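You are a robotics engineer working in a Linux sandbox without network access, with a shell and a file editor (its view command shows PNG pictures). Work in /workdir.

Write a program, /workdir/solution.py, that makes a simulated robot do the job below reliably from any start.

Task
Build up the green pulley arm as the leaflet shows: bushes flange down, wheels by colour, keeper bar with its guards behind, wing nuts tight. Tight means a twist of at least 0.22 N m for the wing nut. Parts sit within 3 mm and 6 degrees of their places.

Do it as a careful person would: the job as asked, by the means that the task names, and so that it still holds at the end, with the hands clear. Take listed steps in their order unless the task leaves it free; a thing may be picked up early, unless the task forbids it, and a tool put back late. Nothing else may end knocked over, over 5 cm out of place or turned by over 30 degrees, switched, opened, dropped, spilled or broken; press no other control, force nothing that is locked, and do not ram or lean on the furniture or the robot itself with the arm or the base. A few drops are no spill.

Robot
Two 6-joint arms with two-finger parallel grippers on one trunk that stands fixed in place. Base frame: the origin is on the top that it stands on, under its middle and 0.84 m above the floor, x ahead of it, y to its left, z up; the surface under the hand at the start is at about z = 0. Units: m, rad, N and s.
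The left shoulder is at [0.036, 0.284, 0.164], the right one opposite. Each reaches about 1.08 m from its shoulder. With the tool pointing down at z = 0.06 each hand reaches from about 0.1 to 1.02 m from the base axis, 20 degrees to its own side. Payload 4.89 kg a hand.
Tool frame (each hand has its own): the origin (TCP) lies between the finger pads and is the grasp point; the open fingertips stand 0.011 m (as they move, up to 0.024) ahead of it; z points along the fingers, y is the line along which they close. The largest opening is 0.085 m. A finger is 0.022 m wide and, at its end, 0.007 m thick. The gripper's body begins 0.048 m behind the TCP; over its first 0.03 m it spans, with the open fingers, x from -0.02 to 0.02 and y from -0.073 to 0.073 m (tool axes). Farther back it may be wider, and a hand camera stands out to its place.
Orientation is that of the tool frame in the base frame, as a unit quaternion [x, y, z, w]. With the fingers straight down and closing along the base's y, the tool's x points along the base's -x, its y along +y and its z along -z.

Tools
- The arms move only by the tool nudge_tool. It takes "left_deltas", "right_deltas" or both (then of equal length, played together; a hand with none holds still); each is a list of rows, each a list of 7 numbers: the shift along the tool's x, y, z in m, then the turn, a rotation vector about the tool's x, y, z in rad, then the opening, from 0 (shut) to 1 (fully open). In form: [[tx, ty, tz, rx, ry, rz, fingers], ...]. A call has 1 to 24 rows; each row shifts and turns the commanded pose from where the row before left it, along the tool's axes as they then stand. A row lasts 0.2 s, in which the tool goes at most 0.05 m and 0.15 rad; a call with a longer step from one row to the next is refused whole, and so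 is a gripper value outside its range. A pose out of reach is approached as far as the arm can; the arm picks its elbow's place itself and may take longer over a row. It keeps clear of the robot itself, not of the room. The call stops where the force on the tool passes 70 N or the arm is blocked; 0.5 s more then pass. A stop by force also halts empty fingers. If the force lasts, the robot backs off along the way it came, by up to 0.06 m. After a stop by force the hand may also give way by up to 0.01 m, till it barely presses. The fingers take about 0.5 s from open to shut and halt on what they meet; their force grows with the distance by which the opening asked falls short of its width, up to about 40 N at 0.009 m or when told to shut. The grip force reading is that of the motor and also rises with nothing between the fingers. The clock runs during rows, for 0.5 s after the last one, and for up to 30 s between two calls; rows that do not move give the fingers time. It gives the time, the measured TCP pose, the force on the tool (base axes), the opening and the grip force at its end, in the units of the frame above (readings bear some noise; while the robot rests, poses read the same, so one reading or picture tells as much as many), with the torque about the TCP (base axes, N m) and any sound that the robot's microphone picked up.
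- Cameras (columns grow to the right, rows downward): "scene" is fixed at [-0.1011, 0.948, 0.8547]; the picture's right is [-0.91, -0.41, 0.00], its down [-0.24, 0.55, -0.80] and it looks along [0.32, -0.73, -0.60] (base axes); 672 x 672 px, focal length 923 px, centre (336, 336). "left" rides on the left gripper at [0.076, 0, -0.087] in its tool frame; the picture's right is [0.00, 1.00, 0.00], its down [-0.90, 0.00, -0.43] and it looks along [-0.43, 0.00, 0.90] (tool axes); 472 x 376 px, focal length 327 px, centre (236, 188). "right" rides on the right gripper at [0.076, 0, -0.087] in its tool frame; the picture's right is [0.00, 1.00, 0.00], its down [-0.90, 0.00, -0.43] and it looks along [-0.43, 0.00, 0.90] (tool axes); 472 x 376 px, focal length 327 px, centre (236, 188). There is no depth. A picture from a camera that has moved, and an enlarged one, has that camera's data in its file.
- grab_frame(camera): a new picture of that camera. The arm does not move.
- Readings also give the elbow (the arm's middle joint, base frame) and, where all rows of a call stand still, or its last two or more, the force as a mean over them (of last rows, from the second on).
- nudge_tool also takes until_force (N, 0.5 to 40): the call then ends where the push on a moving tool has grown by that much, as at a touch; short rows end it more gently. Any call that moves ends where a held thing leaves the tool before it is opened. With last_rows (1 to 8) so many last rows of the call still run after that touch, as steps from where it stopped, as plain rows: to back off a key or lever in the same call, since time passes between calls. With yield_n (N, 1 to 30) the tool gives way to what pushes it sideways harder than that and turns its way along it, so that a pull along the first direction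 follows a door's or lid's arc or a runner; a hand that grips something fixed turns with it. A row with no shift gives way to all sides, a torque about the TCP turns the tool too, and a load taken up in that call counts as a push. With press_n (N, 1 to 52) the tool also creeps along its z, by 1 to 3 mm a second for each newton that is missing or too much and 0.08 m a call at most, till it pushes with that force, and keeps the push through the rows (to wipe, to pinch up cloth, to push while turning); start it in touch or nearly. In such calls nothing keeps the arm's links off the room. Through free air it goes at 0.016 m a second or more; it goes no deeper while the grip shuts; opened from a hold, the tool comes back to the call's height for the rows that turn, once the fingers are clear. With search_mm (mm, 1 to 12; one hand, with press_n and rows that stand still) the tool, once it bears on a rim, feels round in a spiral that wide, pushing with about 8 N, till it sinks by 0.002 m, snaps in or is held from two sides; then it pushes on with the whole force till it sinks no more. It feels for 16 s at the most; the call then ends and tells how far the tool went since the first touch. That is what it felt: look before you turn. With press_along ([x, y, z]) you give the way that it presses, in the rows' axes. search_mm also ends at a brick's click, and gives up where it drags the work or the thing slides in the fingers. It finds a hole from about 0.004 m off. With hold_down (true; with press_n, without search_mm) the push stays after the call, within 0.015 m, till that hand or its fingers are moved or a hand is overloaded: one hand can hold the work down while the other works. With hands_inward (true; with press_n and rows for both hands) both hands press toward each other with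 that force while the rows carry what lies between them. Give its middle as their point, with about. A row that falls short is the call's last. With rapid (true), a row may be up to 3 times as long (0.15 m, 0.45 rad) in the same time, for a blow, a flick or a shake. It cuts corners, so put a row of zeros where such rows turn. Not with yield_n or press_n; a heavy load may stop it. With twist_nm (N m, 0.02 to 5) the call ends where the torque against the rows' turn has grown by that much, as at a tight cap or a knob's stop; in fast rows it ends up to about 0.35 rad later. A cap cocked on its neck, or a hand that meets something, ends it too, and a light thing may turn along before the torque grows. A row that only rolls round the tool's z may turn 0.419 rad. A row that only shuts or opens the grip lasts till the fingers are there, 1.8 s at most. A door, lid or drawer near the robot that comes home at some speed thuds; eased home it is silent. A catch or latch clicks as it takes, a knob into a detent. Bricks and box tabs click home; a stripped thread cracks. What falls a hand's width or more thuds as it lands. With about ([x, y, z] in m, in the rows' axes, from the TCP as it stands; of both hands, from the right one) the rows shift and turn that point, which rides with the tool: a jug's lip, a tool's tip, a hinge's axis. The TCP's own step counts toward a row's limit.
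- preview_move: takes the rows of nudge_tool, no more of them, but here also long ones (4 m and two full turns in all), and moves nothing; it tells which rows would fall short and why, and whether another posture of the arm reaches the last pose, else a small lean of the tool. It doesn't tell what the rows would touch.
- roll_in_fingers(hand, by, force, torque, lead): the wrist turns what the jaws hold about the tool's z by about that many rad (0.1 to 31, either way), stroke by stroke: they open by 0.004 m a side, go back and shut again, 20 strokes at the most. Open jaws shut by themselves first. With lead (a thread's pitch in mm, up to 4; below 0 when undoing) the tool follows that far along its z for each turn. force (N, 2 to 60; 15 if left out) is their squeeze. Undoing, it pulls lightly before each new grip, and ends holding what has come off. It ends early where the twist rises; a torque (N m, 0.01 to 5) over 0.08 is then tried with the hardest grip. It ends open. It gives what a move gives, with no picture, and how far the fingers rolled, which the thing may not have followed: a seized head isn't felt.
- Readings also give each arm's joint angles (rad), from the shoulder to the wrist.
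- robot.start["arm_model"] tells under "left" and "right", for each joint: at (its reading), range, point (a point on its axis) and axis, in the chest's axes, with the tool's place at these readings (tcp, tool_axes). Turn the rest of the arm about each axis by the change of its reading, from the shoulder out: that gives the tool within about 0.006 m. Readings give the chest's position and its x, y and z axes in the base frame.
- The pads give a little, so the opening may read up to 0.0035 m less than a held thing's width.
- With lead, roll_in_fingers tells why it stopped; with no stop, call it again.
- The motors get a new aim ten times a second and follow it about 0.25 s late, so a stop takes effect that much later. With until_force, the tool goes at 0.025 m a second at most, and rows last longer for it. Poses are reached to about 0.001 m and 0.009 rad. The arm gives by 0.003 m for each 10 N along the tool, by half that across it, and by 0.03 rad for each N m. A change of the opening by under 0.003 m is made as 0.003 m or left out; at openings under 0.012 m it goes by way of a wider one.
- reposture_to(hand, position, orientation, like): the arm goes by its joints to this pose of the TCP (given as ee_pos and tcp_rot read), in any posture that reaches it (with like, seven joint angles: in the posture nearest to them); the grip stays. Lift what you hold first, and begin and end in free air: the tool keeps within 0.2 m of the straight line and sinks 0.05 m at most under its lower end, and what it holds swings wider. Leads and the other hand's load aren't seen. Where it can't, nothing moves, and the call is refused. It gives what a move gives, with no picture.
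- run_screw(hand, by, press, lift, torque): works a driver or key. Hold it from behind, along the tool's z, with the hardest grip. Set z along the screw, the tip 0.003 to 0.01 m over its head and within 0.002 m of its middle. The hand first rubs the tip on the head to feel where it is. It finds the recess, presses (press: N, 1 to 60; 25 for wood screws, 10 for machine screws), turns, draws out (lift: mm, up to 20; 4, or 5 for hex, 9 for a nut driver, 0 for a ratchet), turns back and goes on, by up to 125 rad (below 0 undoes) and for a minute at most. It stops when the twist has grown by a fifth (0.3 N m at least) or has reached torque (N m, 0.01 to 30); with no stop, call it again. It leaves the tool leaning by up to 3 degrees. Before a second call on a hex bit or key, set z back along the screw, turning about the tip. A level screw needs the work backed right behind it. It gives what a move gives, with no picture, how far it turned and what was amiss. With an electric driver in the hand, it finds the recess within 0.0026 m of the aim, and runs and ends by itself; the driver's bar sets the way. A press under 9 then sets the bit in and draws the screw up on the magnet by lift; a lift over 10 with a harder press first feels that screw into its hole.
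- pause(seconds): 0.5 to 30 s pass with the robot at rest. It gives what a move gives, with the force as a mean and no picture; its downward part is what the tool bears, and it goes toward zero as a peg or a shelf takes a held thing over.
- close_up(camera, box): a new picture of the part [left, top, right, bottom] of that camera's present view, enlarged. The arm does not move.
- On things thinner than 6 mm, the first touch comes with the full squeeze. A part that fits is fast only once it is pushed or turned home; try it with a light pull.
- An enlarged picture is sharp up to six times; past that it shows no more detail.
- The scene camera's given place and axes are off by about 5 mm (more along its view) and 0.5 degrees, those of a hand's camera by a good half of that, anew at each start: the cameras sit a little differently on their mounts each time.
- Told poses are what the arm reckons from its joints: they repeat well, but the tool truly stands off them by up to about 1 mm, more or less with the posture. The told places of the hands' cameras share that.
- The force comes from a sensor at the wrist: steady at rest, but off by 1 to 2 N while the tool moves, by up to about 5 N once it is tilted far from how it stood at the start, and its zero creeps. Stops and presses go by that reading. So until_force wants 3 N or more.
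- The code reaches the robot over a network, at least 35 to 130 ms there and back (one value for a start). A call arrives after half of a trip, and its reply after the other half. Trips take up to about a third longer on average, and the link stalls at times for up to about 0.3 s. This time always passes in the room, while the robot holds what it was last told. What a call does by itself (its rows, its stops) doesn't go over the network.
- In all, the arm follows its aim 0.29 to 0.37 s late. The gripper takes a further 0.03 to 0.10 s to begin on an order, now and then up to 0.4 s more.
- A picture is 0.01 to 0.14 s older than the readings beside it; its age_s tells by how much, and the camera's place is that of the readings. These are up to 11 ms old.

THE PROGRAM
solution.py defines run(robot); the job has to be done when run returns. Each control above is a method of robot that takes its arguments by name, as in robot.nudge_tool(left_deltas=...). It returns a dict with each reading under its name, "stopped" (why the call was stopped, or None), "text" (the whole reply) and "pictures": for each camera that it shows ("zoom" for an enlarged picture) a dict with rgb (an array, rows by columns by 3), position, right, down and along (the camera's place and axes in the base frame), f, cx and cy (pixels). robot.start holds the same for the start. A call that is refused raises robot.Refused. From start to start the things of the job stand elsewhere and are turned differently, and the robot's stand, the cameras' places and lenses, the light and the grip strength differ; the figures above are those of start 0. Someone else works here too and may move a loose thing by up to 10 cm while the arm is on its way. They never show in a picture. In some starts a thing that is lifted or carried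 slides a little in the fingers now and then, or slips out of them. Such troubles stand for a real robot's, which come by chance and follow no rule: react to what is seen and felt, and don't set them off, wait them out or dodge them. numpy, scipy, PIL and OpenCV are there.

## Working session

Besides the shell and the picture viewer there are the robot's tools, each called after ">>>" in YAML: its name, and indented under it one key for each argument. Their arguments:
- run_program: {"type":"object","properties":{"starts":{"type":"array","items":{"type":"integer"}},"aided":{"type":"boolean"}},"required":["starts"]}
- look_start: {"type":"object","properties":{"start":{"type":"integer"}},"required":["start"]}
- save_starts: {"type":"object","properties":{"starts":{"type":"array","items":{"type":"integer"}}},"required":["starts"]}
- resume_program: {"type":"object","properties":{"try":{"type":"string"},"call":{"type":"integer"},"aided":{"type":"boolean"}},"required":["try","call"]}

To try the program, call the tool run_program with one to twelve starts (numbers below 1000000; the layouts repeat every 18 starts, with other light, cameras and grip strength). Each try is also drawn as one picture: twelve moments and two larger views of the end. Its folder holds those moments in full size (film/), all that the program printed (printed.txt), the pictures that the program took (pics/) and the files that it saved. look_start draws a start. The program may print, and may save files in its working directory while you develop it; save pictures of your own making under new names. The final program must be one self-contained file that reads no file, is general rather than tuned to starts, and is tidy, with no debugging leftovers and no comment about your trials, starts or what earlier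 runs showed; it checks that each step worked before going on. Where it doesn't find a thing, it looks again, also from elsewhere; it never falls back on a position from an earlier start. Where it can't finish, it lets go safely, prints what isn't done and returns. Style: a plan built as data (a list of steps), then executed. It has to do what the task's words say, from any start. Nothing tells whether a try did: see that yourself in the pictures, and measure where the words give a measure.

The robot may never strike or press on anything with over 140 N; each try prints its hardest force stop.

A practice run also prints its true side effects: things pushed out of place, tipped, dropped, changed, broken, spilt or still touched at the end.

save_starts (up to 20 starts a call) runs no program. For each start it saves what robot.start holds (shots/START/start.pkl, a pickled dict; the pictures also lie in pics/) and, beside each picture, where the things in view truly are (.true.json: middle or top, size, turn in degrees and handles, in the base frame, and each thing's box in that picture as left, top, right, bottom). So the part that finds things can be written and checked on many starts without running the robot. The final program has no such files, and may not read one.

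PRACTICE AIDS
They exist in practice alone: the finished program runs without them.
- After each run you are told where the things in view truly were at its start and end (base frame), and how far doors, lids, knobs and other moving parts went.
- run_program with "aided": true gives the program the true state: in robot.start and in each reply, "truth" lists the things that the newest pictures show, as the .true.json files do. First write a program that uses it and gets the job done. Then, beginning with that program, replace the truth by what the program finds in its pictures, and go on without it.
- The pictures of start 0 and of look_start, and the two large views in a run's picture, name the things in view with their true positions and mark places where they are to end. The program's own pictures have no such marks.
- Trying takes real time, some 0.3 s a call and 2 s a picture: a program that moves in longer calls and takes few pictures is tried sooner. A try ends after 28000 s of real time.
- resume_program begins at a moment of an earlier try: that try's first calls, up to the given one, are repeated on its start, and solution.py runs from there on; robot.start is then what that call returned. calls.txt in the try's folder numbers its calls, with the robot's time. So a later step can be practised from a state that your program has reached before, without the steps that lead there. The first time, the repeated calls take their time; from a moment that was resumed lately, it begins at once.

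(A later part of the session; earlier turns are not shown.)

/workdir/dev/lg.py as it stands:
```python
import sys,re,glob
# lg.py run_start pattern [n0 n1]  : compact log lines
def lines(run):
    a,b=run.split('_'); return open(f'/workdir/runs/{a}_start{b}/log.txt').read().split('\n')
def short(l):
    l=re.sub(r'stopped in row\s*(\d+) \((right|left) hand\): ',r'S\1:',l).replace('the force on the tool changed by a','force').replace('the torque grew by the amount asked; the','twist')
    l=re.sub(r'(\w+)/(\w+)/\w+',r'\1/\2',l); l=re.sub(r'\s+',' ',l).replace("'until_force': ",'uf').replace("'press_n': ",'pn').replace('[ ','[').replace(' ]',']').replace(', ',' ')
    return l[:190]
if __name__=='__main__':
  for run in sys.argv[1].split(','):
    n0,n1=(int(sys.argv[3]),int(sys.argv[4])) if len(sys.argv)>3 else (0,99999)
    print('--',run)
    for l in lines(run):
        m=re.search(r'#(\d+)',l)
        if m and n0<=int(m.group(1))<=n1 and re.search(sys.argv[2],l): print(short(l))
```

View /workdir/runs/033_start30/film.png

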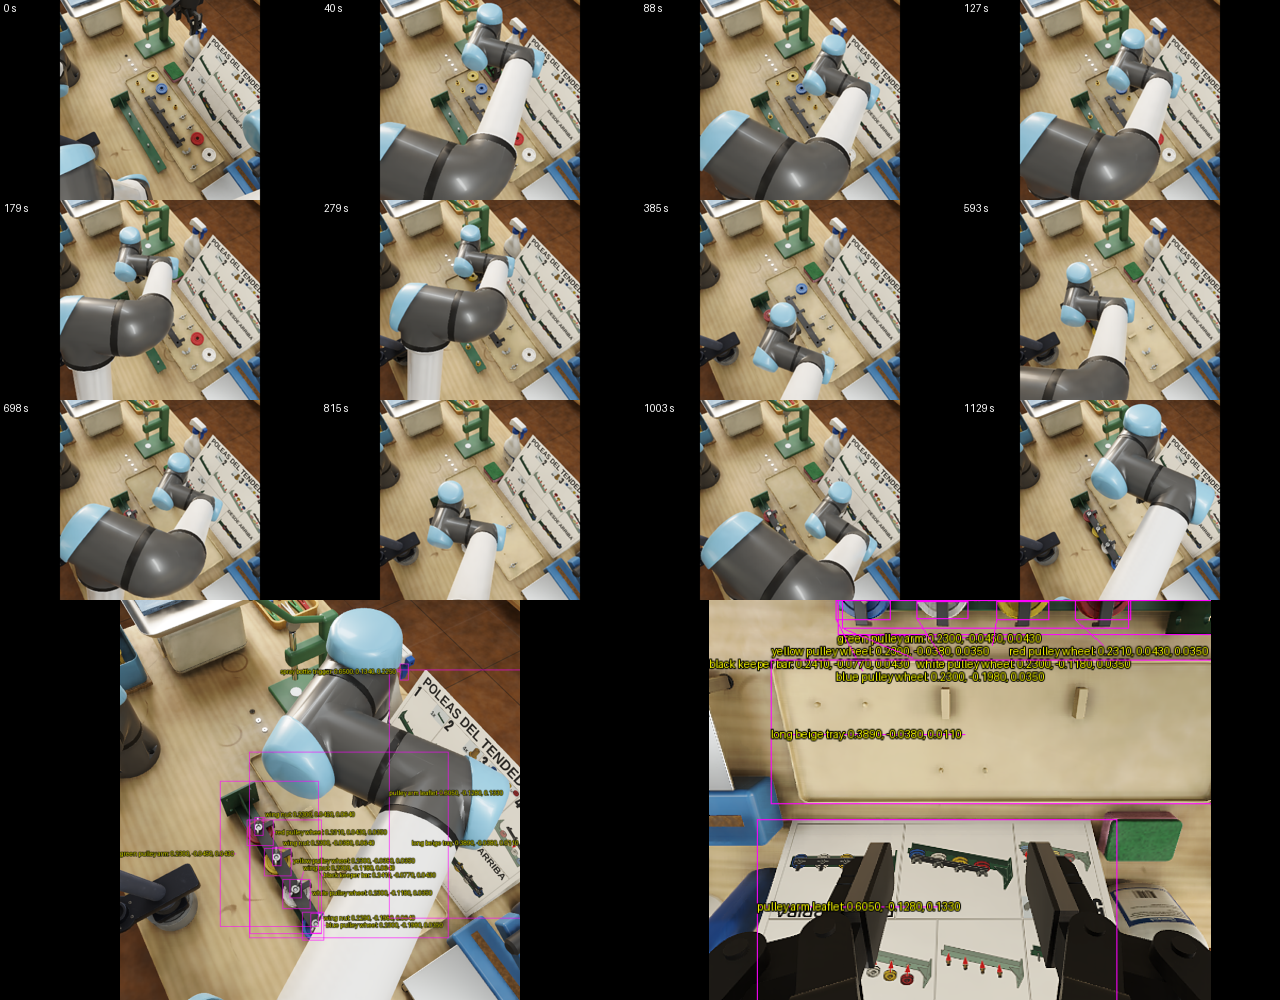

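```bash
cd /workdir && cp -r src dev/src_v4 && cat src/a_geom.py src/b_models.py src/c_view.py
```

```text
"""Builds up the green pulley arm: bushes, wheels, keeper bar and wing nuts.

The right hand does the work and finds everything with its own camera, by fitting
wire models of the parts to the edges in its pictures. Units: m, rad, N.
"""
import math
from contextlib import suppress
from dataclasses import dataclass
from itertools import product

import cv2
import numpy as np
from scipy.optimize import least_squares
from scipy.spatial import ConvexHull
from scipy.spatial.transform import Rotation

# ---------------------------------------------------------------- geometry

MM = 0.001
UP = np.array([0.0, 0.0, 1.0])
DOWN = np.diag([-1.0, 1.0, -1.0])  # fingers straight down, closing along the base's y


def turn(vector):
    return Rotation.from_rotvec(vector).as_matrix()


def turn_vector(matrix):
    return Rotation.from_matrix(matrix).as_rotvec()


def rx(angle):
    return turn([angle, 0, 0])


def ry(angle):
    return turn([0, angle, 0])


def rz(angle):
    return turn([0, 0, angle])


def unit(vectors):
    return vectors / (np.linalg.norm(vectors, axis=-1, keepdims=True) + 1e-12)


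def wrap(angle, period=2 * math.pi):
    return (angle + period / 2) % period - period / 2


def heading(vector):
    return math.atan2(vector[1], vector[0])


def level_gap(a, b):
    return float(np.linalg.norm(np.asarray(a)[:2] - np.asarray(b)[:2]))


def at_height(point, z):
    return np.array([point[0], point[1], z])


@dataclass
class Pose:
    p: np.ndarray
    R: np.ndarray

    def __matmul__(self, other):
        return Pose(self.p + self.R @ other.p, self.R @ other.R)

    def inverse(self):
        return Pose(-self.R.T @ self.p, self.R.T)

    def place(self, points):
        return np.asarray(points, float) @ self.R.T + self.p

    def shifted(self, shift):
        return Pose(self.p + shift, self.R)

    @property
    def tilt(self):
        return math.acos(np.clip(self.R[2, 2], -1, 1))


# ---------------------------------------------------------------- wire models

def circle(radius, z, x=0.0, count=24):
    angles = np.arange(count) * 2 * math.pi / count
    return np.column_stack([x + radius * np.cos(angles), radius * np.sin(angles), np.full(count, z)])


def lathe(*profile, x=0.0):
    """The corners of a convex turned body, from (radius, z) pairs."""
    return np.vstack([circle(radius, z, x) for radius, z in profile])


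def block(xs, ys, zs):
    return np.array([(x, y, z) for x in xs for y in ys for z in zs], float)


def face_planes(corners):
    return np.unique(ConvexHull(corners).equations.round(7), axis=0)


def hidden(points, eye, solids):
    """Which points have one of the convex solids between them and the eye."""
    ways = unit(eye - points)
    blocked = np.zeros(len(points), bool)
    for planes in solids:
        depth = points @ planes[:, :3].T + planes[:, 3] + 0.1 * MM
        rate = ways @ planes[:, :3].T
        reach = -depth / np.where(np.abs(rate) < 1e-9, 1e-9, rate)
        enter = np.where(rate < 0, reach, 0).max(axis=1)
        leave = np.where(rate >= 0, reach, np.inf).min(axis=1)
        blocked |= leave > np.maximum(enter, 0)
    return blocked


def inside(points, solids, margin):
    """Which points lie in one of the convex solids, or within the margin of it."""
    return np.any([(points @ planes[:, :3].T + planes[:, 3]).max(axis=1) < margin for planes in solids], axis=0)


class Model:
    """A part as convex solids and ring marks (given in mm), and the edges that it shows to an eye."""

    def __init__(self, solids, rings=(), spacing=1.0):
        self.pieces = [corners * MM for corners in solids]
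        self.corners = np.vstack(self.pieces)
        self.solids = [face_planes(corners) for corners in self.pieces]
        rows = []
        for corners in solids:
            hull = ConvexHull(corners)
            for face, neighbours in enumerate(hull.neighbors):
                for k, other in enumerate(neighbours):
                    left, right = hull.equations[[face, other], :3]
                    a, b = corners[np.delete(hull.simplices[face], k)]
                    if other < face or left @ right > 0.999:
                        continue
                    count = max(1, round(np.linalg.norm(b - a) / spacing))
                    for share in (np.arange(count) + 0.5) / count:
                        point = a + share * (b - a)
                        rows.append((point, point, unit(b - a), left, right, left @ right < 0.8))
        for radius, z, face_z, x in rings:
            normal = UP if face_z > 0 else -UP
            for point in circle(radius, z, x, max(16, round(2 * math.pi * radius / spacing))):
                way = unit(np.array([-point[1], point[0] - x, 0]))
                rows.append((point, at_height(point, face_z), way, normal, normal, True))
        points, probes, self.ways, self.left, self.right, self.sharp = map(np.array, zip(*rows))
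        self.points, self.probes = points * MM, probes * MM

    def edges(self, pose, eye, screens=()):
        """Points and directions (base frame) of the edges seen from the eye, past the screens."""
        local_eye = pose.inverse().place(eye)
        sight = local_eye - self.points
        left, right = (sight * self.left).sum(1) > 0, (sight * self.right).sum(1) > 0
        shown = np.flatnonzero((left != right) | (left & self.sharp))
        shown = shown[~hidden(self.probes[shown], local_eye, self.solids)]
        points, ways = pose.place(self.points[shown]), self.ways[shown] @ pose.R.T
        free = ~hidden(points, eye, screens)
        return points[free], ways[free]


def wing(side):
    outline = [(6.4, 10), (6.4, 1.8), (8, 1.8), (12, 3), (19.4, 12), (19.4, 17.8), (18.4, 20), (16.3, 21),
               (13.4, 21), (11.9, 20)]
    return np.array([(side * r, y, z) for r, z in outline for y in (-1.95, 1.95)])


STATIONS = (-120, -40, 40, 120)  # mm along the row of studs, from the wall plate to the free end
STUD_TOP = 62 * MM

BUSH = Model([lathe((10.5, 0), (11, 0.5), (11, 2.5), (10.5, 3)), lathe((6.8, 3), (6.8, 21.4), (6.25, 22))],
             [(4.9, 22, 22, 0), (4.35, 21.4, 22, 0), (4.9, 0, 0, 0)])
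WHEEL = Model([lathe((28, 0.5), (28, 1.3)), lathe((28, 14.6), (27.7, 16))],
              [(r, z, 16, 0) for r, z in ((22.4, 16), (21, 14.1), (13.45, 14.1), (12, 16), (8.1, 16), (7.1, 15))],
              spacing=2.5)
NUT = Model([lathe((8, 0), (8.4, 0.8), (8.4, 9.2), (8, 10)), wing(1), wing(-1)],
            [(4.85, 10, 10, 0), (4.25, 9.4, 10, 0), (4.85, 0, 0, 0)])
BAR = Model([block((-138, 138), (-13, 13), (0, 8))]
            + [block((x - 6, x + 6), (12, 35), (0, 8)) for x in STATIONS]
            + [block((x - 6, x + 6), (31, 35), (-14, 1)) for x in STATIONS],
            [(4.7, 8, 8, x) for x in STATIONS], spacing=3)
STUD_END = Model([lathe((4, -1.2), (2.95, 0))], spacing=0.8)


def stud(x):
    return lathe((4, 24), (4, 62), x=x)


def pulley_arm(wheels, bar):
    """The arm with its first so many wheels on it, and with or without the keeper bar."""
    solids = [block((-210, 150), (-20, 20), (0, 24)), block((-215, -210), (-42, 42), (0, 85))]
    solids += [stud(x) for x in STATIONS] + [lathe((28, 27), (28, 43), x=x) for x in STATIONS[:wheels]]
    solids += [piece / MM + 46 * UP for piece in BAR.pieces if bar]
    return Model(solids, spacing=4)


@dataclass(frozen=True, eq=False)
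class Kind:
    """A kind of part. Heights are taken from its underside, when it stands as it is to be fitted."""
    name: str
    model: Model
    width: float  # between the fingers
    play: float  # by which the fingers open wider, before and after the grip
    tip_level: float  # height of the fingertips in the grip
    leeway: float  # by which they may stay higher
    field: float  # width of a picture that shows it with its surroundings
    seat: float  # height of its underside over the bench once it is home
    press_gap: float  # opening of the fingers when they press it home
    press_face: float  # height of the face that they press on
    standing: tuple = ()  # its poses when it stands on a level surface at the origin
    lying: tuple = ()  # and when it has fallen over or is propped up
    lying_grip: float = 0.0  # how far along its axis it is taken when it lies


def resting(model, attitudes, headings, period=2 * math.pi):
    """Poses that rest on the plane z = 0 with their middle over the origin."""
    poses = []
    for attitude in attitudes:
        for angle in np.arange(headings) * period / headings:
            R = rz(angle) @ attitude
            corners = model.corners @ R.T
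            middle = R @ (model.corners.min(0) + model.corners.max(0)) / 2
            poses.append(Pose(-at_height(middle, corners[:, 2].min()), R))
    return tuple(poses)


UPRIGHT, ON_SIDE = np.eye(3), rx(math.pi / 2)
BUSHES = Kind("bush", BUSH, 13.6 * MM, 16.4 * MM, 6.5 * MM, 9.5 * MM, 0.10, 24 * MM, 17 * MM, 3 * MM,
              resting(BUSH, [UPRIGHT], 1), resting(BUSH, [rx(0.22) @ ON_SIDE], 30), 16 * MM)
WHEELS = Kind("wheel", WHEEL, 56 * MM, 12 * MM, 2.5 * MM, 10.5 * MM, 0.14, 27 * MM, 30 * MM, 16 * MM,
              resting(WHEEL, [UPRIGHT], 1),
              resting(WHEEL, [rx(0.33), rx(0.56)], 16) + resting(WHEEL, [ON_SIDE], 24, math.pi), 8 * MM)
BARS = Kind("keeper bar", BAR, 26 * MM, 20 * MM, 0.0, 4 * MM, 0.30, 46 * MM, 12 * MM, 8 * MM)
NUTS = Kind("wing nut", NUT, 16.8 * MM, 17.2 * MM, 2.5 * MM, 3.5 * MM, 0.11, 54 * MM, 0.0, 0.0,
            resting(NUT, [UPRIGHT], 18, math.pi),
            resting(NUT, [ON_SIDE, ON_SIDE @ rz(0.3), ON_SIDE @ rz(-0.3), rx(0.54) @ ON_SIDE], 36))


# ---------------------------------------------------------------- pictures and model fitting

def sample(image, uv):
    """The image's values at the pixel places uv (rows x columns x 2); zero outside."""
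    uv = (uv - 0.5).astype(np.float32)
    parts = [cv2.remap(image, uv[i:i + 30000], None, cv2.INTER_LINEAR) for i in range(0, len(uv), 30000)]
    return np.concatenate(parts)


class View:
    """A picture, its camera (x right, y down, z along the view) and its field of edges."""

    def __init__(self, picture, lens):
        axes = np.column_stack([picture["right"], picture["down"], picture["along"]])
        self.told = Pose(np.array(picture["position"], float), axes)
        self.told_f = float(picture["f"])
        self.correct(lens)
        self.rgb = np.asarray(picture["rgb"], np.float32)
        self.centre = np.array([picture["cx"], picture["cy"]], float)
        self.size = np.array(self.rgb.shape[1::-1])
        smooth = cv2.GaussianBlur(np.log(self.rgb + 40), (0, 0), 1.0)
        gx, gy = (cv2.Sobel(smooth, cv2.CV_32F, *order) / 8 for order in ((1, 0), (0, 1)))
        xx, yy, xy = (gx * gx).sum(2), (gy * gy).sum(2), (gx * gy).sum(2)
        self.tensor = np.dstack([xx - yy, 2 * xy, xx + yy])
        self.faint = 6 * float(np.median(xx + yy)) + 0.008 ** 2
        self.glare = cv2.erode((self.rgb.min(axis=2) > 248).astype(np.float32), np.ones((5, 5), np.uint8))

    def correct(self, lens):
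        """lens: the camera's shift (3) and turn (3) on its mount, and the share by which its focal length is off."""
        self.camera = self.told @ Pose(lens[:3], turn(lens[3:6]))
        self.f = self.told_f * (1 + lens[6])

    def project(self, points):
        local = (np.asarray(points) - self.camera.p) @ self.camera.R
        return self.centre + self.f * local[..., :2] / np.maximum(local[..., 2:], 1e-3)

    def scale(self, point):
        """Pixels for each metre at a point."""
        return self.f / max((point - self.camera.p) @ self.camera.R[:, 2], 1e-3)

    def shows(self, points, margin=0):
        uv = self.project(points)
        return np.all((uv >= margin) & (uv <= self.size - margin), axis=-1)

    def on_level(self, uv, z):
        """Where the rays through the pixels meet the level plane at height z."""
        uv = np.asarray(uv, float)
        rays = np.concatenate([(uv - self.centre) / self.f, np.ones_like(uv[..., :1])], -1) @ self.camera.R.T
        return self.camera.p + rays * (z - self.camera.p[2]) / rays[..., 2:]

    def normals(self, points, ways):
        along = unit(self.project(points + ways * 1e-4) - self.project(points))
        return np.column_stack([-along[:, 1], along[:, 0]])

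    def edge_field(self, blur):
        """Edge direction as a double angle, of length 1 on a clear edge, spread over blur pixels."""
        field = self.tensor[..., :2] / (self.tensor[..., 2:] + 4 * self.faint)
        return cv2.GaussianBlur(field, (0, 0), blur)

    def edge_offsets(self, uv, normals, reach):
        """How far along its normal the best edge within reach lies from each place, and how clear it is."""
        offsets = np.arange(-math.ceil(reach) - 1, math.ceil(reach) + 2, dtype=float)
        values = sample(self.tensor, uv[:, None] + normals[:, None] * offsets[:, None])
        across = (values[..., :2] * double_angle(normals)[:, None]).sum(2)
        strength = np.sqrt(np.maximum(across + values[..., 2], 0) / 2)
        before, middle, after = strength[:, :-2], strength[:, 1:-1], strength[:, 2:]
        clear = np.maximum(across / (values[..., 2] + self.faint), 0)[:, 1:-1] ** 2
        clear = clear * ((middle >= before) & (middle > after))
        place = offsets[1:-1] + np.clip(0.5 * (before - after) / (before - 2 * middle + after - 1e-9), -0.5, 0.5)
        best = np.argmax(clear * np.sqrt(middle) * np.exp(-1.5 * (place / reach) ** 2), axis=1)
        rows = np.arange(len(uv))
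        return place[rows, best], clear[rows, best]


def double_angle(normals):
    return np.column_stack([normals[:, 0] ** 2 - normals[:, 1] ** 2, 2 * normals[:, 0] * normals[:, 1]])


def level_grid(radius, step):
    line = np.arange(-math.ceil(radius / step), math.ceil(radius / step) + 1) * step
    shifts = np.array([(x, y, 0.0) for x in line for y in line])
    return shifts[np.linalg.norm(shifts, axis=1) <= radius + step / 2]


def search(view, model, poses, shifts, blur, screens=(), keep=3):
    """The few shifted poses that lay most of the model's edges on the picture's."""
    field = view.edge_field(max(0.8, blur * view.scale(poses[0].p)))
    found = []
    for pose in poses:
        points, ways = model.edges(pose, view.camera.p, screens)
        if len(points) < 8:
            continue
        some = np.linspace(0, len(points) - 1, min(len(points), 260)).astype(int)
        directions = double_angle(view.normals(points[some], ways[some]))
        values = sample(field, view.project(points[some] + shifts[:, None]))
        scores = np.einsum("spk,pk->s", values, directions) / len(some)
        for _ in range(math.ceil(keep / len(poses))):
            shift = shifts[scores.argmax()]
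            found.append((scores.max(), pose.shifted(shift)))
            scores[np.linalg.norm(shifts - shift, axis=1) < 5 * blur] = -1
    return [pose for _, pose in sorted(found, key=lambda pair: -pair[0])[:keep]]


@dataclass
class Fit:
    pose: Pose
    score: float  # the share of the model's edges that the picture bears out


def best_of(fits, enough=1.0):
    """The best of the fits. It asks for no more of them once one is good enough."""
    best = Fit(Pose(np.zeros(3), UPRIGHT), 0.0)
    for found in fits:
        if found.score > best.score:
            best = found
        if best.score > enough:
            break
    return best


def refine(view, model, start, freedom, screens, reach):
    """Pulls a pose onto the picture's edges. freedom: how far it may shift along and turn about the base axes."""
    freedom = np.asarray(freedom, float)
    pose, moved, score = start, np.zeros(6), 0.0
    for share in (1, 0.8, 0.6, 0.45, 0.3, 0.2, 0.2, 0.2):
        points, ways = model.edges(pose, view.camera.p, screens)
        shown = view.shows(points, 3)
        points, ways = points[shown], ways[shown]
        if len(points) < 8:
            return Fit(start, 0.0)
        span = max(1.5, share * reach * view.scale(points.mean(0)))
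        uv, normals = view.project(points), view.normals(points, ways)
        offsets, clear = view.edge_offsets(uv, normals, span)
        slopes = np.column_stack([((view.project(points + 1e-5 * axis) - uv) * normals).sum(1) / 1e-5
                                  for axis in np.eye(3)])
        slopes = np.hstack([slopes, np.cross(points - pose.p, slopes)]) * freedom / span
        miss = offsets / span
        weight = clear / (1 + 4 * miss ** 2)
        moved += np.linalg.solve(slopes.T @ (slopes * weight[:, None]) + np.eye(6), slopes.T @ (weight * miss) - moved)
        pose = Pose(start.p + (moved * freedom)[:3], turn((moved * freedom)[3:]) @ start.R)
        expected = np.sum(1 - 0.67 * sample(view.glare, uv[None]))  # edges hardly show where the picture is burnt out
        score = float(np.sum(np.minimum(1, 1.5 * clear) * (np.abs(miss) < 1)) / expected)
    return Fit(pose, score)


def fit(view, model, poses, shifts, freedom, blur=0.5 * MM, screens=(), keep=3):
    """The best fit of a model to a picture, from among the poses and their shifts."""
    return best_of(refine(view, model, pose, freedom, screens, 3 * blur)
                   for pose in search(view, model, poses, shifts, blur, screens, keep))
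```

```bash
cd /workdir && cat src/d_find.py src/e_hand.py
```

```text
# ---------------------------------------------------------------- where parts may be, in a wide picture

FAINT, LIKELY, CLEAR, SURE = 0.38, 0.5, 0.62, 0.68  # scores of a fit
FLOORS = (3 * MM, 27 * MM, 48 * MM)  # heights of the tray's floor, and of what else a part may come to lie on
BAR_RESTS = ((21 * MM, 0), (8 * MM, 0.33), (45 * MM, 0))  # height and roll: on its blocks, on a floor, on the wheels


def tints(rgb):
    """Redness, blueness and brightness, each as a logarithm."""
    logs = np.log(rgb + 12)
    return logs[..., 0] - logs[..., 1], logs[..., 2] - logs[..., :2].mean(-1), logs.mean(-1)


class TopView:
    """A wide picture redrawn as seen from straight above, on the level plane at height z."""

    CELL = 1.5 * MM

    def __init__(self, view, z, screens):
        self.view = view
        middle = view.on_level(view.size * [0.5, 0.4], z)
        xs, ys = np.mgrid[-0.28:0.28:self.CELL, -0.45:0.45:self.CELL]
        self.points = middle + np.dstack([xs, ys, np.zeros_like(xs)])
        self.uv = view.project(self.points)
        covered = hidden(self.points.reshape(-1, 3), view.camera.p, screens).reshape(xs.shape)
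        self.valid = view.shows(self.points, 2) & ~covered
        self.red, self.blue, self.bright = tints(sample(view.rgb, self.uv))

    def blur(self, image, size):
        return cv2.GaussianBlur(np.asarray(image * self.valid, np.float32), (0, 0), size / self.CELL)

    def contrast(self, image):
        """How the image differs from the surface round about."""
        filled = np.where(self.valid, image, np.median(image[self.valid]))
        coded = np.clip((filled - np.median(filled)) * 100 + 128, 0, 255).astype(np.uint8)
        return (coded.astype(np.float32) - cv2.medianBlur(coded, 61)) / 100

    def peaks(self, image, apart, count):
        image = np.where(self.valid, image, -1).astype(np.float32)
        window = np.ones((2 * round(apart / self.CELL) + 1,) * 2, np.uint8)
        rows, columns = np.nonzero((image == cv2.dilate(image, window)) & (image > 0.02 * image.max()))
        order = np.argsort(-image[rows, columns])[:count]
        return list(self.points[rows[order], columns[order]])

    def strips(self, mask, length):
        """The middles, headings and lengths of the patches of the mask that may be part of a thing that long."""
        mask = cv2.morphologyEx((mask & self.valid).astype(np.uint8), cv2.MORPH_OPEN, np.ones((5, 5), np.uint8))
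        count, labels = cv2.connectedComponents(mask)
        found = []
        for label in range(1, count):
            points = self.points[labels == label]
            if len(points) > 500:
                way = np.linalg.svd(points - points.mean(0), full_matrices=False)[2][0]
                along = (points - points.mean(0)) @ way
                if 0.4 * length < np.ptp(along) < 1.4 * length:
                    found.append((points.mean(0) + way * (along.min() + along.max()) / 2, heading(way), np.ptp(along)))
        return found

    def small_things(self, tinted):
        """Spots with that tint and with edges running in all directions."""
        tensor = sample(self.view.tensor, self.uv)
        tensor = tensor / (tensor[..., 2:] + 4 * self.view.faint)
        a, b, total = (self.blur(tensor[..., k], 7 * MM) for k in range(3))
        tinted = np.clip(tinted, 0, 1)
        spot = np.maximum(self.blur(tinted, 6 * MM) - self.blur(tinted, 20 * MM), 0)
        return self.peaks((total - np.hypot(a, b)) * spot, 15 * MM, 50)

    def green(self):
        return self.blur(self.red, 3 * MM) < -0.1

    def black(self):
        return (self.contrast(self.bright) < -0.35) & (np.abs(self.red) < 0.17) & (np.abs(self.blue) < 0.25)

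    def bushes(self):
        return self.small_things((-self.contrast(self.blue) - 0.1) / 0.3 * (self.contrast(self.red) > -0.05))

    def nuts(self):
        steely = self.contrast(self.blue) / 0.15 - np.minimum(self.contrast(self.bright), 0) / 0.3
        return self.small_things(steely * (np.abs(self.red - 0.02) < 0.15))

    def wheels(self):
        ring = np.vstack([circle(radius * MM, 0, count=32) for radius in (7.5, 12.7, 21.7, 28, 28)])
        tensor = sample(self.view.edge_field(0.6), self.uv)
        middle = self.view.on_level(self.view.size * [0.5, 0.4], 0)
        directions = double_angle(self.view.normals(middle + ring, np.cross(UP, unit(ring))))
        kernels = np.zeros((2, 41, 41), np.float32)
        rows, columns = (ring[:, :2] / self.CELL + 20).round().astype(int).T
        for k in range(2):
            np.add.at(kernels[k], (rows, columns), directions[:, k])
        return self.peaks(sum(cv2.filter2D(tensor[..., k], -1, kernels[k]) for k in range(2)), 25 * MM, 8)


def recognise(view, kind, point, radius, floors):
    """The part of that kind that shows within the radius of the point, and rests on one of the floors."""
    blur = max(0.6 * MM, 2 / view.scale(point))
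    shifts = level_grid(radius, 1.5 * blur)
    origins = [at_height(view.on_level(view.project(point), floor + 15 * MM), floor) for floor in floors]

    def fits():
        for origin in origins:
            for poses, sway, keep, doubt in ((kind.standing, 0, 3, 0), (kind.lying, 0.1, 6, 0.05)):
                found = fit(view, kind.model, [pose.shifted(origin) for pose in poses], shifts,
                            [0.01, 0.01, kind.width / 8, sway, sway, 0.1], blur, keep=keep)
                yield Fit(found.pose, found.score - doubt)

    best = best_of(fits(), SURE)
    if kind is not WHEELS and best.score > LIKELY and is_brass(view, kind.model, best.pose) != (kind is BUSHES):
        return Fit(best.pose, 0.0)
    return best


def recognise_strip(top, mask, model, floor, roll=0.0):
    """A long thing that lies at that height and rolled so far, by the patches of its colour."""
    low, high = model.corners[:, 0].min(), model.corners[:, 0].max()
    fits = []
    for centre, angle, length in top.strips(mask, high - low):
        slack = abs(high - low - length) / 2 + 0.045
        shifts = np.mgrid[-slack:slack:1.5 * MM, -0.02:0.02:1.5 * MM, 0:1].reshape(3, -1).T @ rz(angle).T
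        attitudes = [rz(angle + flip + 0.015 * k) @ rx(roll) for flip in (0, math.pi) for k in range(-4, 5)]
        poses = [Pose(at_height(centre, floor) - R[:, 0] * (low + high) / 2, R) for R in attitudes]
        fits.append(fit(top.view, model, poses, shifts, [0.01, 0.01, 0.002, 0, 0, 0.05], 1.2 * MM, keep=6))
    return best_of(fits)


def outline_mask(view, model, pose):
    mask = np.zeros(view.rgb.shape[:2], np.uint8)
    for corners in model.pieces:
        cv2.fillConvexPoly(mask, cv2.convexHull(view.project(pose.place(corners)).round().astype(np.int32)), 1)
    return mask


def is_brass(view, model, pose):
    blue = tints(view.rgb)[1]
    return np.median(blue[outline_mask(view, model, pose) > 0]) < min(np.median(blue), -0.35)


def clutter(view, model, pose, places):
    """For each set of points beside a part, how many sharp edges of other things the picture shows there."""
    energy = view.tensor[..., 2]
    edges = energy / (energy + 10 * view.faint + 0.03 ** 2)
    edges[cv2.dilate(outline_mask(view, model, pose), np.ones((9, 9), np.uint8)) > 0] = 0
    edges = cv2.GaussianBlur(edges ** 2, (0, 0), 3)
    return sample(edges, view.project(np.array(places))).mean(axis=1)


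def wheel_colour(view, pose):
    face = pose.place(np.vstack([circle(radius * MM, 16 * MM) for radius in (16, 19, 25)]))
    red, blue, _ = (np.median(tint) for tint in tints(sample(view.rgb, view.project(face)[None])))
    surroundings = np.median(tints(view.rgb[::4, ::4])[1])
    if red > 0.35:
        return "red"
    if red < -0.11 and blue > 0.1:
        return "blue"
    return "yellow" if blue < min(0.6 * surroundings, -0.1) else "white"


def wheel_orders(rgb):
    """What each drawing of the finished arm in a picture shows: the wheels' colours from the wall plate on."""
    red, blue, bright = tints(cv2.GaussianBlur(rgb, (0, 0), 0.7))
    paper = bright >= np.percentile(bright, 70)
    red, blue, bright = (tint - np.median(tint[paper]) for tint in (red, blue, bright))
    inks = {"red": red > 0.55, "blue": (blue > 0.35) & (red < -0.12),
            "yellow": (blue < -0.55) & (red > -0.05) & (red < 0.35) & (bright > -1.0)}
    drawn = (bright < -0.6) | inks["yellow"]
    count, labels, boxes, _ = cv2.connectedComponentsWithStats(
        cv2.morphologyEx(drawn.astype(np.uint8), cv2.MORPH_CLOSE, np.ones((3, 3), np.uint8)))
    orders = []
    for label in range(1, count):
        left, top, width, height, area = boxes[label]
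        cut_off = min(left, top) == 0 or left + width == rgb.shape[1] or top + height == rgb.shape[0]
        drawing = labels == label
        if cut_off or area < 500 or np.median(bright[drawing]) > -0.8:
            continue
        if any((ink & drawing).sum() < 0.01 * area for ink in inks.values()):
            continue
        pixels = np.argwhere(drawing)
        along, across = (pixels @ np.linalg.svd(pixels - pixels.mean(0), full_matrices=False)[2].T).T
        along = (along - along.min()) / np.ptp(along)
        if np.ptp(across[along > 0.88]) > np.ptp(across[along < 0.12]):
            along = 1 - along
        stations = (np.array(STATIONS) + 215) / 365
        order = ["white"] * 4
        for colour, ink in inks.items():
            misses = np.abs(stations - np.median(along[ink[drawing]]))
            if misses.min() < 0.07:
                order[misses.argmin()] = colour
        if len(set(order)) == 4:
            orders.append(tuple(order))
    return orders


# ---------------------------------------------------------------- the hand

FULL_OPENING = 0.085
ROW_SHIFT, ROW_TURN, ROW_ROLL = 0.045, 0.14, 0.41  # the most that one row is to go
ROLL_RANGE = 2.95  # of the wrist's last joint, either way


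class Setback(Exception):
    """Something did not go as meant; the step may be tried again."""


def fingertips(opening):
    """How far the fingertips stand ahead of the TCP."""
    return MM * np.interp(opening / MM, [0, 12, 25, 39, 56, 64, 85], [24.1, 24.5, 24, 22.7, 19.8, 17.9, 11.3])


def gripper_points(opening, length):
    """Points of the fingers and of what carries them, from the tips back by that length, in the tool's frame."""
    return np.array([(x, side * (opening / 2 + out * (7 * MM + 10 * back ** 2)), fingertips(opening) - back)
                     for back in np.arange(0, length, 5 * MM) for x in (-0.011, 0, 0.011)
                     for out in (0, 0.5, 1) for side in (1, -1)])


def pointing(yaw, lean=(0, 0, 0)):
    """The fingers down, turned by yaw about the vertical and then leant by a level rotation vector."""
    return turn(lean) @ rz(yaw) @ DOWN


def lean_and_yaw(R):
    axis = np.cross(-UP, R[:, 2])
    lean = unit(axis) * math.atan2(np.linalg.norm(axis), -R[2, 2])
    return lean, heading(-turn(lean).T @ R[:, 0])


class Hand:
    """One arm with its gripper and camera."""

    def __init__(self, robot, side):
        self.robot, self.side, self.reading = robot, side, robot.start
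        self.sense = 1 if side == "left" else -1
        model = robot.start["arm_model"][side]
        self.swivel = np.add(model["point"][0], robot.start["chest position"])  # on the first joint's axis
        self.offset = np.subtract(model["tcp"], model["point"][0]) @ model["axis"][1]  # of the tool, to the left
        self.opening = min(self.width, FULL_OPENING)
        self.lens = np.zeros(7)
        first = View(robot.start["pictures"][side], self.lens)
        self.mount, self.f, self.size = self.pose.inverse() @ first.told, first.f, first.size

    def read(self, name):
        return np.array(self.reading[f"{self.side}_{name}"], float)

    @property
    def pose(self):
        return Pose(self.read("ee_pos"), Rotation.from_quat(self.read("tcp_rot")).as_matrix())

    @property
    def width(self):
        return float(self.read("width"))

    @property
    def roll(self):
        """The wrist's last joint, counted as the yaw is."""
        return self.sense * float(self.read("joint angles")[6])

    @property
    def push(self):
        """The force with which the hand bears down."""
        return float(self.read("contact_force")[2])

    @property
    def twist(self):
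        """The torque with which the hand turns a thing clockwise, as seen from above."""
        return float(self.read("torque")[2])

    @property
    def tip_height(self):
        return self.pose.place([0, 0, fingertips(self.width)])[2]

    def holds(self, width):
        """Whether the opening is that of a grip on a thing so wide. The pads give a little."""
        return -4 * MM < self.width - width < 2.5 * MM

    def bearing(self, point):
        """The yaw at which the wrist's last joint is mid-range, with the fingers down over the point."""
        return heading(point - self.swivel) - math.asin(np.clip(self.offset / level_gap(point, self.swivel), -1, 1))

    def row(self, shift=(0, 0, 0), rotation=(0, 0, 0)):
        return [float(value) for value in (*shift, *rotation, self.opening / FULL_OPENING)]

    def rows_to(self, target, pace=ROW_SHIFT):
        """Rows from the present pose to the target, turning the way that the wrist has room for."""
        ends = []
        for pose in (self.pose, target):
            lean, yaw = lean_and_yaw(pose.R)
            bearing = self.bearing(pose.p)
            ends.append(np.array([*pose.p, *lean, bearing + wrap(yaw - bearing)]))
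        way = ends[1] - ends[0]
        count = math.ceil(max(np.linalg.norm(way[:3]) / pace, np.linalg.norm(way[3:]) / (0.9 * ROW_TURN), 1))
        poses = [Pose(state[:3], pointing(state[6], state[3:6])) for state in np.linspace(*ends, count + 1)]
        steps = [a.inverse() @ b for a, b in zip(poses, poses[1:])]
        return [self.row(step.p, turn_vector(step.R)) for step in steps]

    def send(self, rows, **options):
        """Plays the rows, and returns why they were stopped, if they were."""
        for first in range(0, len(rows), 24):
            self.reading = self.robot.nudge_tool(**{f"{self.side}_deltas": rows[first:first + 24]}, **options)
            if self.reading["stopped"]:
                return self.reading["stopped"]
        return None

    def move(self, target, pace=ROW_SHIFT, rest=0):
        """A move through free air; rest: how many rows the hand then stands still for."""
        start = self.pose
        for _ in range(3):
            stop = self.send(self.rows_to(target, pace) + [self.row()] * rest)
            if not stop and np.linalg.norm(self.pose.p - target.p) < 0.02:
                return
            if stop and "left the tool" not in stop:
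                self.send(self.rows_to(start, pace)[:2])
                break
        raise Setback(f"the {self.side} hand did not get through: {stop or 'out of reach'}")

    def rise(self, z, pace=ROW_SHIFT):
        if self.pose.p[2] < z - 5 * MM:
            self.move(Pose(at_height(self.pose.p, z), self.pose.R), pace)

    def descend(self, target, rest=0):
        """Goes down to the target by feel. If it meets something, it goes back."""
        start = self.pose
        if self.feel(target.p - start.p, 6, 5 * MM):
            self.move(start)
            raise Setback("the hand met something on its way down")
        self.move(target, rest=rest)

    def align(self, target):
        """Comes down on the target, at the end in short steps that each take out what the last one missed by."""
        self.descend(target.shifted(5 * MM * UP), rest=1)
        free = self.push
        for above in (2.5 * MM, 0, 0, 0):
            self.move(target.shifted(above * UP), rest=1)
            if self.push > free + 6:
                raise Setback("the hand met something on its way down")
            miss = self.pose.inverse() @ target
            if not above and np.linalg.norm(miss.p[:2]) < 0.35 * MM and np.linalg.norm(turn_vector(miss.R)) < 0.005:
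                return

    def shift(self, shift, pace, rest=0):
        """A short step that may end in touch, where the arm gives."""
        self.send(self.rows_to(self.pose.shifted(shift), pace) + [self.row()] * rest)

    def feel(self, shift, force, pace):
        """Shifts the hand until it meets that force, and tells whether it did."""
        stop = self.send(self.rows_to(self.pose.shifted(shift), pace), until_force=force)
        return bool(stop) and "left the tool" not in stop

    def set_jaws(self, opening):
        self.opening = opening
        self.send([self.row()])

    def roll_rows(self, angle, pace=ROW_ROLL):
        count = max(1, math.ceil(abs(angle) / pace))
        return [self.row(rotation=(0, 0, angle / count))] * count

    def fingers(self):
        """The fingers, as solids that hide what lies behind them."""
        half, ahead = self.width / 2, fingertips(self.width)
        return [face_planes(self.pose.place(block((-0.0115, 0.0115), (side * half, side * (half + 0.02)),
                                                  (-0.05, ahead + 0.5 * MM)))) for side in (1, -1)]

    def look(self):
        return View(self.robot.grab_frame(camera=self.side)["pictures"][self.side], self.lens)

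    def enlarge(self, centre, width):
        box = self.size * np.clip(width / self.size[0], 1 / 6, 1)
        corner = np.clip(centre - box / 2, 0, self.size - box)
        reply = self.robot.close_up(camera=self.side, box=[int(round(v)) for v in (*corner, *(corner + box))])
        return View(reply["pictures"]["zoom"], self.lens)

    def look_at(self, point, field):
        """An enlarged picture round the point, field metres wide there."""
        local = (self.pose @ self.mount @ Pose(self.lens[:3], turn(self.lens[3:6]))).inverse().place(point)
        return self.enlarge(self.size / 2 + self.f * local[:2] / local[2], self.f * field / local[2])
```

```bash
cd /workdir && python3 dev/lg.py 033_2 '.' 610 660 | cut -c1-220
```

```text
-- 033_2
 979.7 #610 move/descend p [441. 73.3 60.5] ln [-0. 0.5] yw 29.0 j 0.19 F [-0.5 0.4 0.0] Tz 0.01 w 11.2 
 984.3 #611 feel/carry_to {uf4} p [441.2 73.6 35.9] ln [-0.1 0.4] yw 29.0 j 0.19 F [0.4 -0.1 0.8] Tz 0.03 w 11.2 S19:forces much as
 985.4 #612 set_jaws/carry_to p [441.2 73.6 35.8] ln [-0.1 0.4] yw 29.0 j 0.19 F [0.2 0.1 0.3] Tz 0.03 w 20.8 
 987.1 #613 move/carry_to p [440.7 73.2 76.] ln [-0. 0.5] yw 29.0 j 0.19 F [0.0 0.0 -0.4] Tz 0.0 w 20.8 
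 988.2 #614 move/rise p [440.4 73.3 124.9] ln [0. 0.4] yw 29.0 j 0.19 F [-0.2 0.2 -0.4] Tz 0.02 w 20.8 
 990.3 #615 move/travel p [481.4 73.1 124.7] ln [0. -0.] yw 0.2 j 0.65 F [0.0 0.0 -0.7] Tz 0.0 w 34.0 
 990.3 #616 FIT recognise/find_part NUT 0.22 [433.4 60.3 2.2] tilt 0.0 hd 129.0
 990.3 #616 FIT recognise/find_part NUT 0.63 [429.7 60.7 7.7] tilt 83.1 hd 74.2
 990.3 #616 FIT recognise/find_part NUT 0.20 [430.9 63. 26.9] tilt 0.0 hd 122.0
 990.3 #616 FIT recognise/find_part NUT 0.37 [437.9 74.3 35.1] tilt 86.3 hd 22.5
 990.3 #616 FIT recognise/find_part NUT 0.18 [427.7 65.1 47.3] tilt 0.0 hd 126.5
 990.3 #616 FIT recognise/find_part NUT 0.30 [433. 74.1 56.1] tilt 86.7 hd 29.9
 990.3 #616 PINCH [443.9 56.7 28.2] [0. -0.] -16 w 39
1001.8 #617 move/travel p [444.1 56.8 125.] ln [0.1 -0.1] yw -15.7 j 0.95 F [0.1 0.4 -0.2] Tz 0.02 w 48.0 
1003.4 #618 feel/descend {uf6} p [444.2 56.6 108.] ln [0.1 -0.1] yw -15.7 j 0.95 F [-0.1 0.5 0.7] Tz 0.03 w 48.0 
1004.3 #619 move/descend p [444.1 56.6 108.1] ln [0.1 -0.1] yw -15.7 j 0.95 F [0.2 0.5 0.5] Tz 0.02 w 48.0 
1006.8 #620 feel/descend {uf6} p [443.6 56.4 63.9] ln [0.1 -0.1] yw -15.7 j 0.95 F [1.0 0.1 0.5] Tz 0.03 w 48.0 
1007.9 #621 move/descend p [443.7 56.8 62.8] ln [-0.2 0.4] yw -16.2 j 0.95 F [0.4 0.0 0.6] Tz 0.02 w 48.0 
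1012.2 #622 feel/reach {uf4} p [443.9 56.8 28.9] ln [-0.2 0.4] yw -16.2 j 0.95 F [-0.2 0.5 -0.3] Tz 0.02 w 48.0 
1013.9 #623 set_jaws/reach p [443.9 56.8 29.2] ln [-0.2 0.4] yw -16.2 j 0.95 F [-0.2 0.5 1.4] Tz 0.02 w 37.6 
1016.0 #624 shift/caught p [443.8 56.9 32.6] ln [-0.2 0.4] yw -16.2 j 0.95 F [0.2 0.5 -0.4] Tz 0.0 w 37.6 
1018.0 #625 shift/caught p [443.8 56.9 36.5] ln [-0.2 0.4] yw -16.2 j 0.95 F [0.6 0.1 -0.3] Tz -0.02 w 37.6 
1019.7 #626 feel/carry_to {uf4} p [443.6 56.7 54.3] ln [-0.2 0.3] yw -16.2 j 0.95 F [0.0 0.5 -0.4] Tz 0.01 w 0.0 S7:the held thing left the tool; the commanded 
1020.8 #627 move/rise p [443.5 56.3 125.1] ln [-0.2 0.3] yw -16.2 j 0.95 F [0.6 -0.2 -0.8] Tz 0.02 w 0.0 
1022.5 #628 move/travel p [444.6 -94. 124.7] ln [0.1 0.2] yw -15.7 j 0.70 F [0.2 0.3 -0.4] Tz 0.0 w 0.0 
1023.4 #629 move/carry_to p [444.9 -94.9 99.7] ln [0. -0.] yw -15.7 j 0.70 F [0.6 0.4 0.6] Tz 0.03 w 0.0 
1025.8 #630 feel/descend {uf6} p [445.4 -94.8 59.8] ln [0. -0.] yw -15.7 j 0.70 F [0.4 0.4 -0.1] Tz 0.01 w 0.0 
1027.1 #631 move/descend p [445.5 -94.7 60.] ln [0. -0.] yw -15.7 j 0.70 F [0.4 0.8 -0.1] Tz 0.01 w 0.0 
1027.1 #631 !! screw the wing nut tight on stud 4: the wing nut is no longer in the fingers
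1028.2 #632 set_jaws/let_go/<module> p [445.4 -94.7 60.] ln [0. -0.] yw -15.7 j 0.70 F [0.5 0.6 0.1] Tz 0.01 w 16.0 
1029.3 #633 move/rise p [444.6 -94.4 125.4] ln [0.1 -0.1] yw -15.7 j 0.71 F [0.0 -0.1 -0.6] Tz 0.02 w 16.0 
1029.3 #633 == STEP screw the wing nut tight on stud 4
1031.2 #634 move/travel p [269.5 -96.8 124.6] ln [-0.3 -0.] yw 0.0 j 0.64 F [0.8 0.2 -0.2] Tz 0.02 w 16.0 
1031.2 #635 FIT seen_on_stud/resume NUT 0.17 [228.1 -95.9 52.9] tilt 0.3 hd 49.9
1031.2 #636 FIT measure_stud/resume STUD_END 0.85 [229.2 -95.9 62.] tilt 0.0 hd 0.0
1034.4 #637 move/travel p [360. 19.4 449.6] ln [0.1 12.6] yw 0.0 j 0.64 F [0.7 0.2 -0.4] Tz 0.03 w 85.2 
1034.4 #639 FIT recognise/survey NUT 0.29 [456.7 70.5 3.3] tilt 0.0 hd 45.2
1034.4 #639 FIT recognise/survey NUT 0.67 [442. 64.5 15.4] tilt 120.3 hd 60.7
1039.5 #640 move/travel p [489.9 59.9 125.4] ln [0.1 0.2] yw -0.0 j 0.63 F [-0.3 0.7 -0.1] Tz 0.02 w 34.4 
1039.5 #641 FIT recognise/find_part NUT 0.22 [456.3 69.7 3.5] tilt 0.0 hd 47.1
1039.5 #641 FIT recognise/find_part NUT 0.74 [442.2 64.4 16.2] tilt 120.3 hd 60.5
1039.5 #641 PINCH [448.2 61. 27.4] [0. -0.] -30 w 39
1045.5 #642 move/travel p [448.7 61.6 125.] ln [-0. -0.5] yw -29.7 j 1.19 F [0.6 -0.3 -0.3] Tz 0.04 w 47.6 
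1047.0 #643 feel/descend {uf6} p [447.7 60.9 107.] ln [-0.1 -0.3] yw -29.5 j 1.19 F [0.5 -0.2 0.0] Tz 0.02 w 47.6 
1048.0 #644 move/descend p [447.8 60.9 107.1] ln [-0.3 0.1] yw -29.5 j 1.19 F [-0.1 0.4 -0.7] Tz 0.03 w 47.6 
1050.5 #645 feel/descend {uf6} p [448.6 61.3 62.6] ln [-0.3 0.1] yw -29.5 j 1.19 F [0.3 0.4 0.3] Tz 0.02 w 47.6 
1051.6 #646 move/descend p [448.5 61.2 62.7] ln [0.4 -0.1] yw -29.5 j 1.19 F [0.4 0.2 0.1] Tz 0.03 w 47.6 
1055.9 #647 feel/reach {uf4} p [448.1 61.5 26.6] ln [0.4 -0.1] yw -29.5 j 1.19 F [-0.2 -0.2 0.7] Tz 0.03 w 47.6 
1057.6 #648 set_jaws/reach p [448.1 61.3 27.3] ln [0.3 -0.2] yw -29.5 j 1.19 F [0.4 -0.2 2.6] Tz 0.02 w 38.8 
1059.5 #649 shift/caught p [448. 61.4 30.3] ln [0.3 -0.1] yw -29.5 j 1.19 F [0.8 0.0 -0.5] Tz 0.03 w 38.8 
1061.7 #650 shift/caught p [447.9 61.4 34.1] ln [0.3 -0.1] yw -29.5 j 1.19 F [0.7 0.3 -0.7] Tz 0.03 w 38.8 
1066.4 #651 feel/carry_to {uf4} p [448.1 61.5 94.5] ln [0.4 -0.1] yw -29.5 j 1.19 F [0.2 0.0 -1.2] Tz 0.02 w 38.8 
1067.3 #652 move/rise p [447.7 61.3 125.1] ln [0.3 -0.1] yw -29.5 j 1.19 F [0.4 0.0 -0.8] Tz 0.02 w 38.8 
1068.9 #653 move/travel p [441.9 -96.8 124.7] ln [0. -0.] yw -29.5 j 0.95 F [-0.1 0.0 -0.9] Tz 0.01 w 38.8 
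1069.9 #654 move/carry_to p [442.1 -96.2 99.8] ln [0. 0.1] yw -29.5 j 0.95 F [0.3 -0.2 -0.1] Tz 0.02 w 38.8 
1072.2 #655 feel/descend {uf6} p [441.8 -96.8 59.6] ln [0. 0.1] yw -29.5 j 0.95 F [0.4 -0.2 -0.7] Tz 0.02 w 38.8 
1073.5 #656 move/descend p [442.4 -95.2 59.6] ln [0. 0.1] yw -29.5 j 0.95 F [-0.1 0.0 -0.1] Tz 0.02 w 38.8 
1078.8 #657 feel/carry_to {uf4} p [442.5 -95.4 28.1] ln [0. 0.1] yw -29.5 j 0.95 F [0.3 0.3 0.2] Tz 0.04 w 38.8 S23:forces much as
1079.9 #658 set_jaws/carry_to p [442.5 -95.4 28.] ln [0. 0.1] yw -29.5 j 0.95 F [0.3 0.3 -0.2] Tz 0.03 w 48.8 
1081.6 #659 move/carry_to p [442. -95.3 68.1] ln [0. -0.] yw -29.5 j 0.95 F [-0.4 -0.4 -0.9] Tz 0.01 w 48.8 
1082.7 #660 move/rise p [442.1 -95.1 125.4] ln [0.1 -0.] yw -29.5 j 0.95 F [0.3 -0.4 -0.8] Tz 0.01 w 48.8 
```

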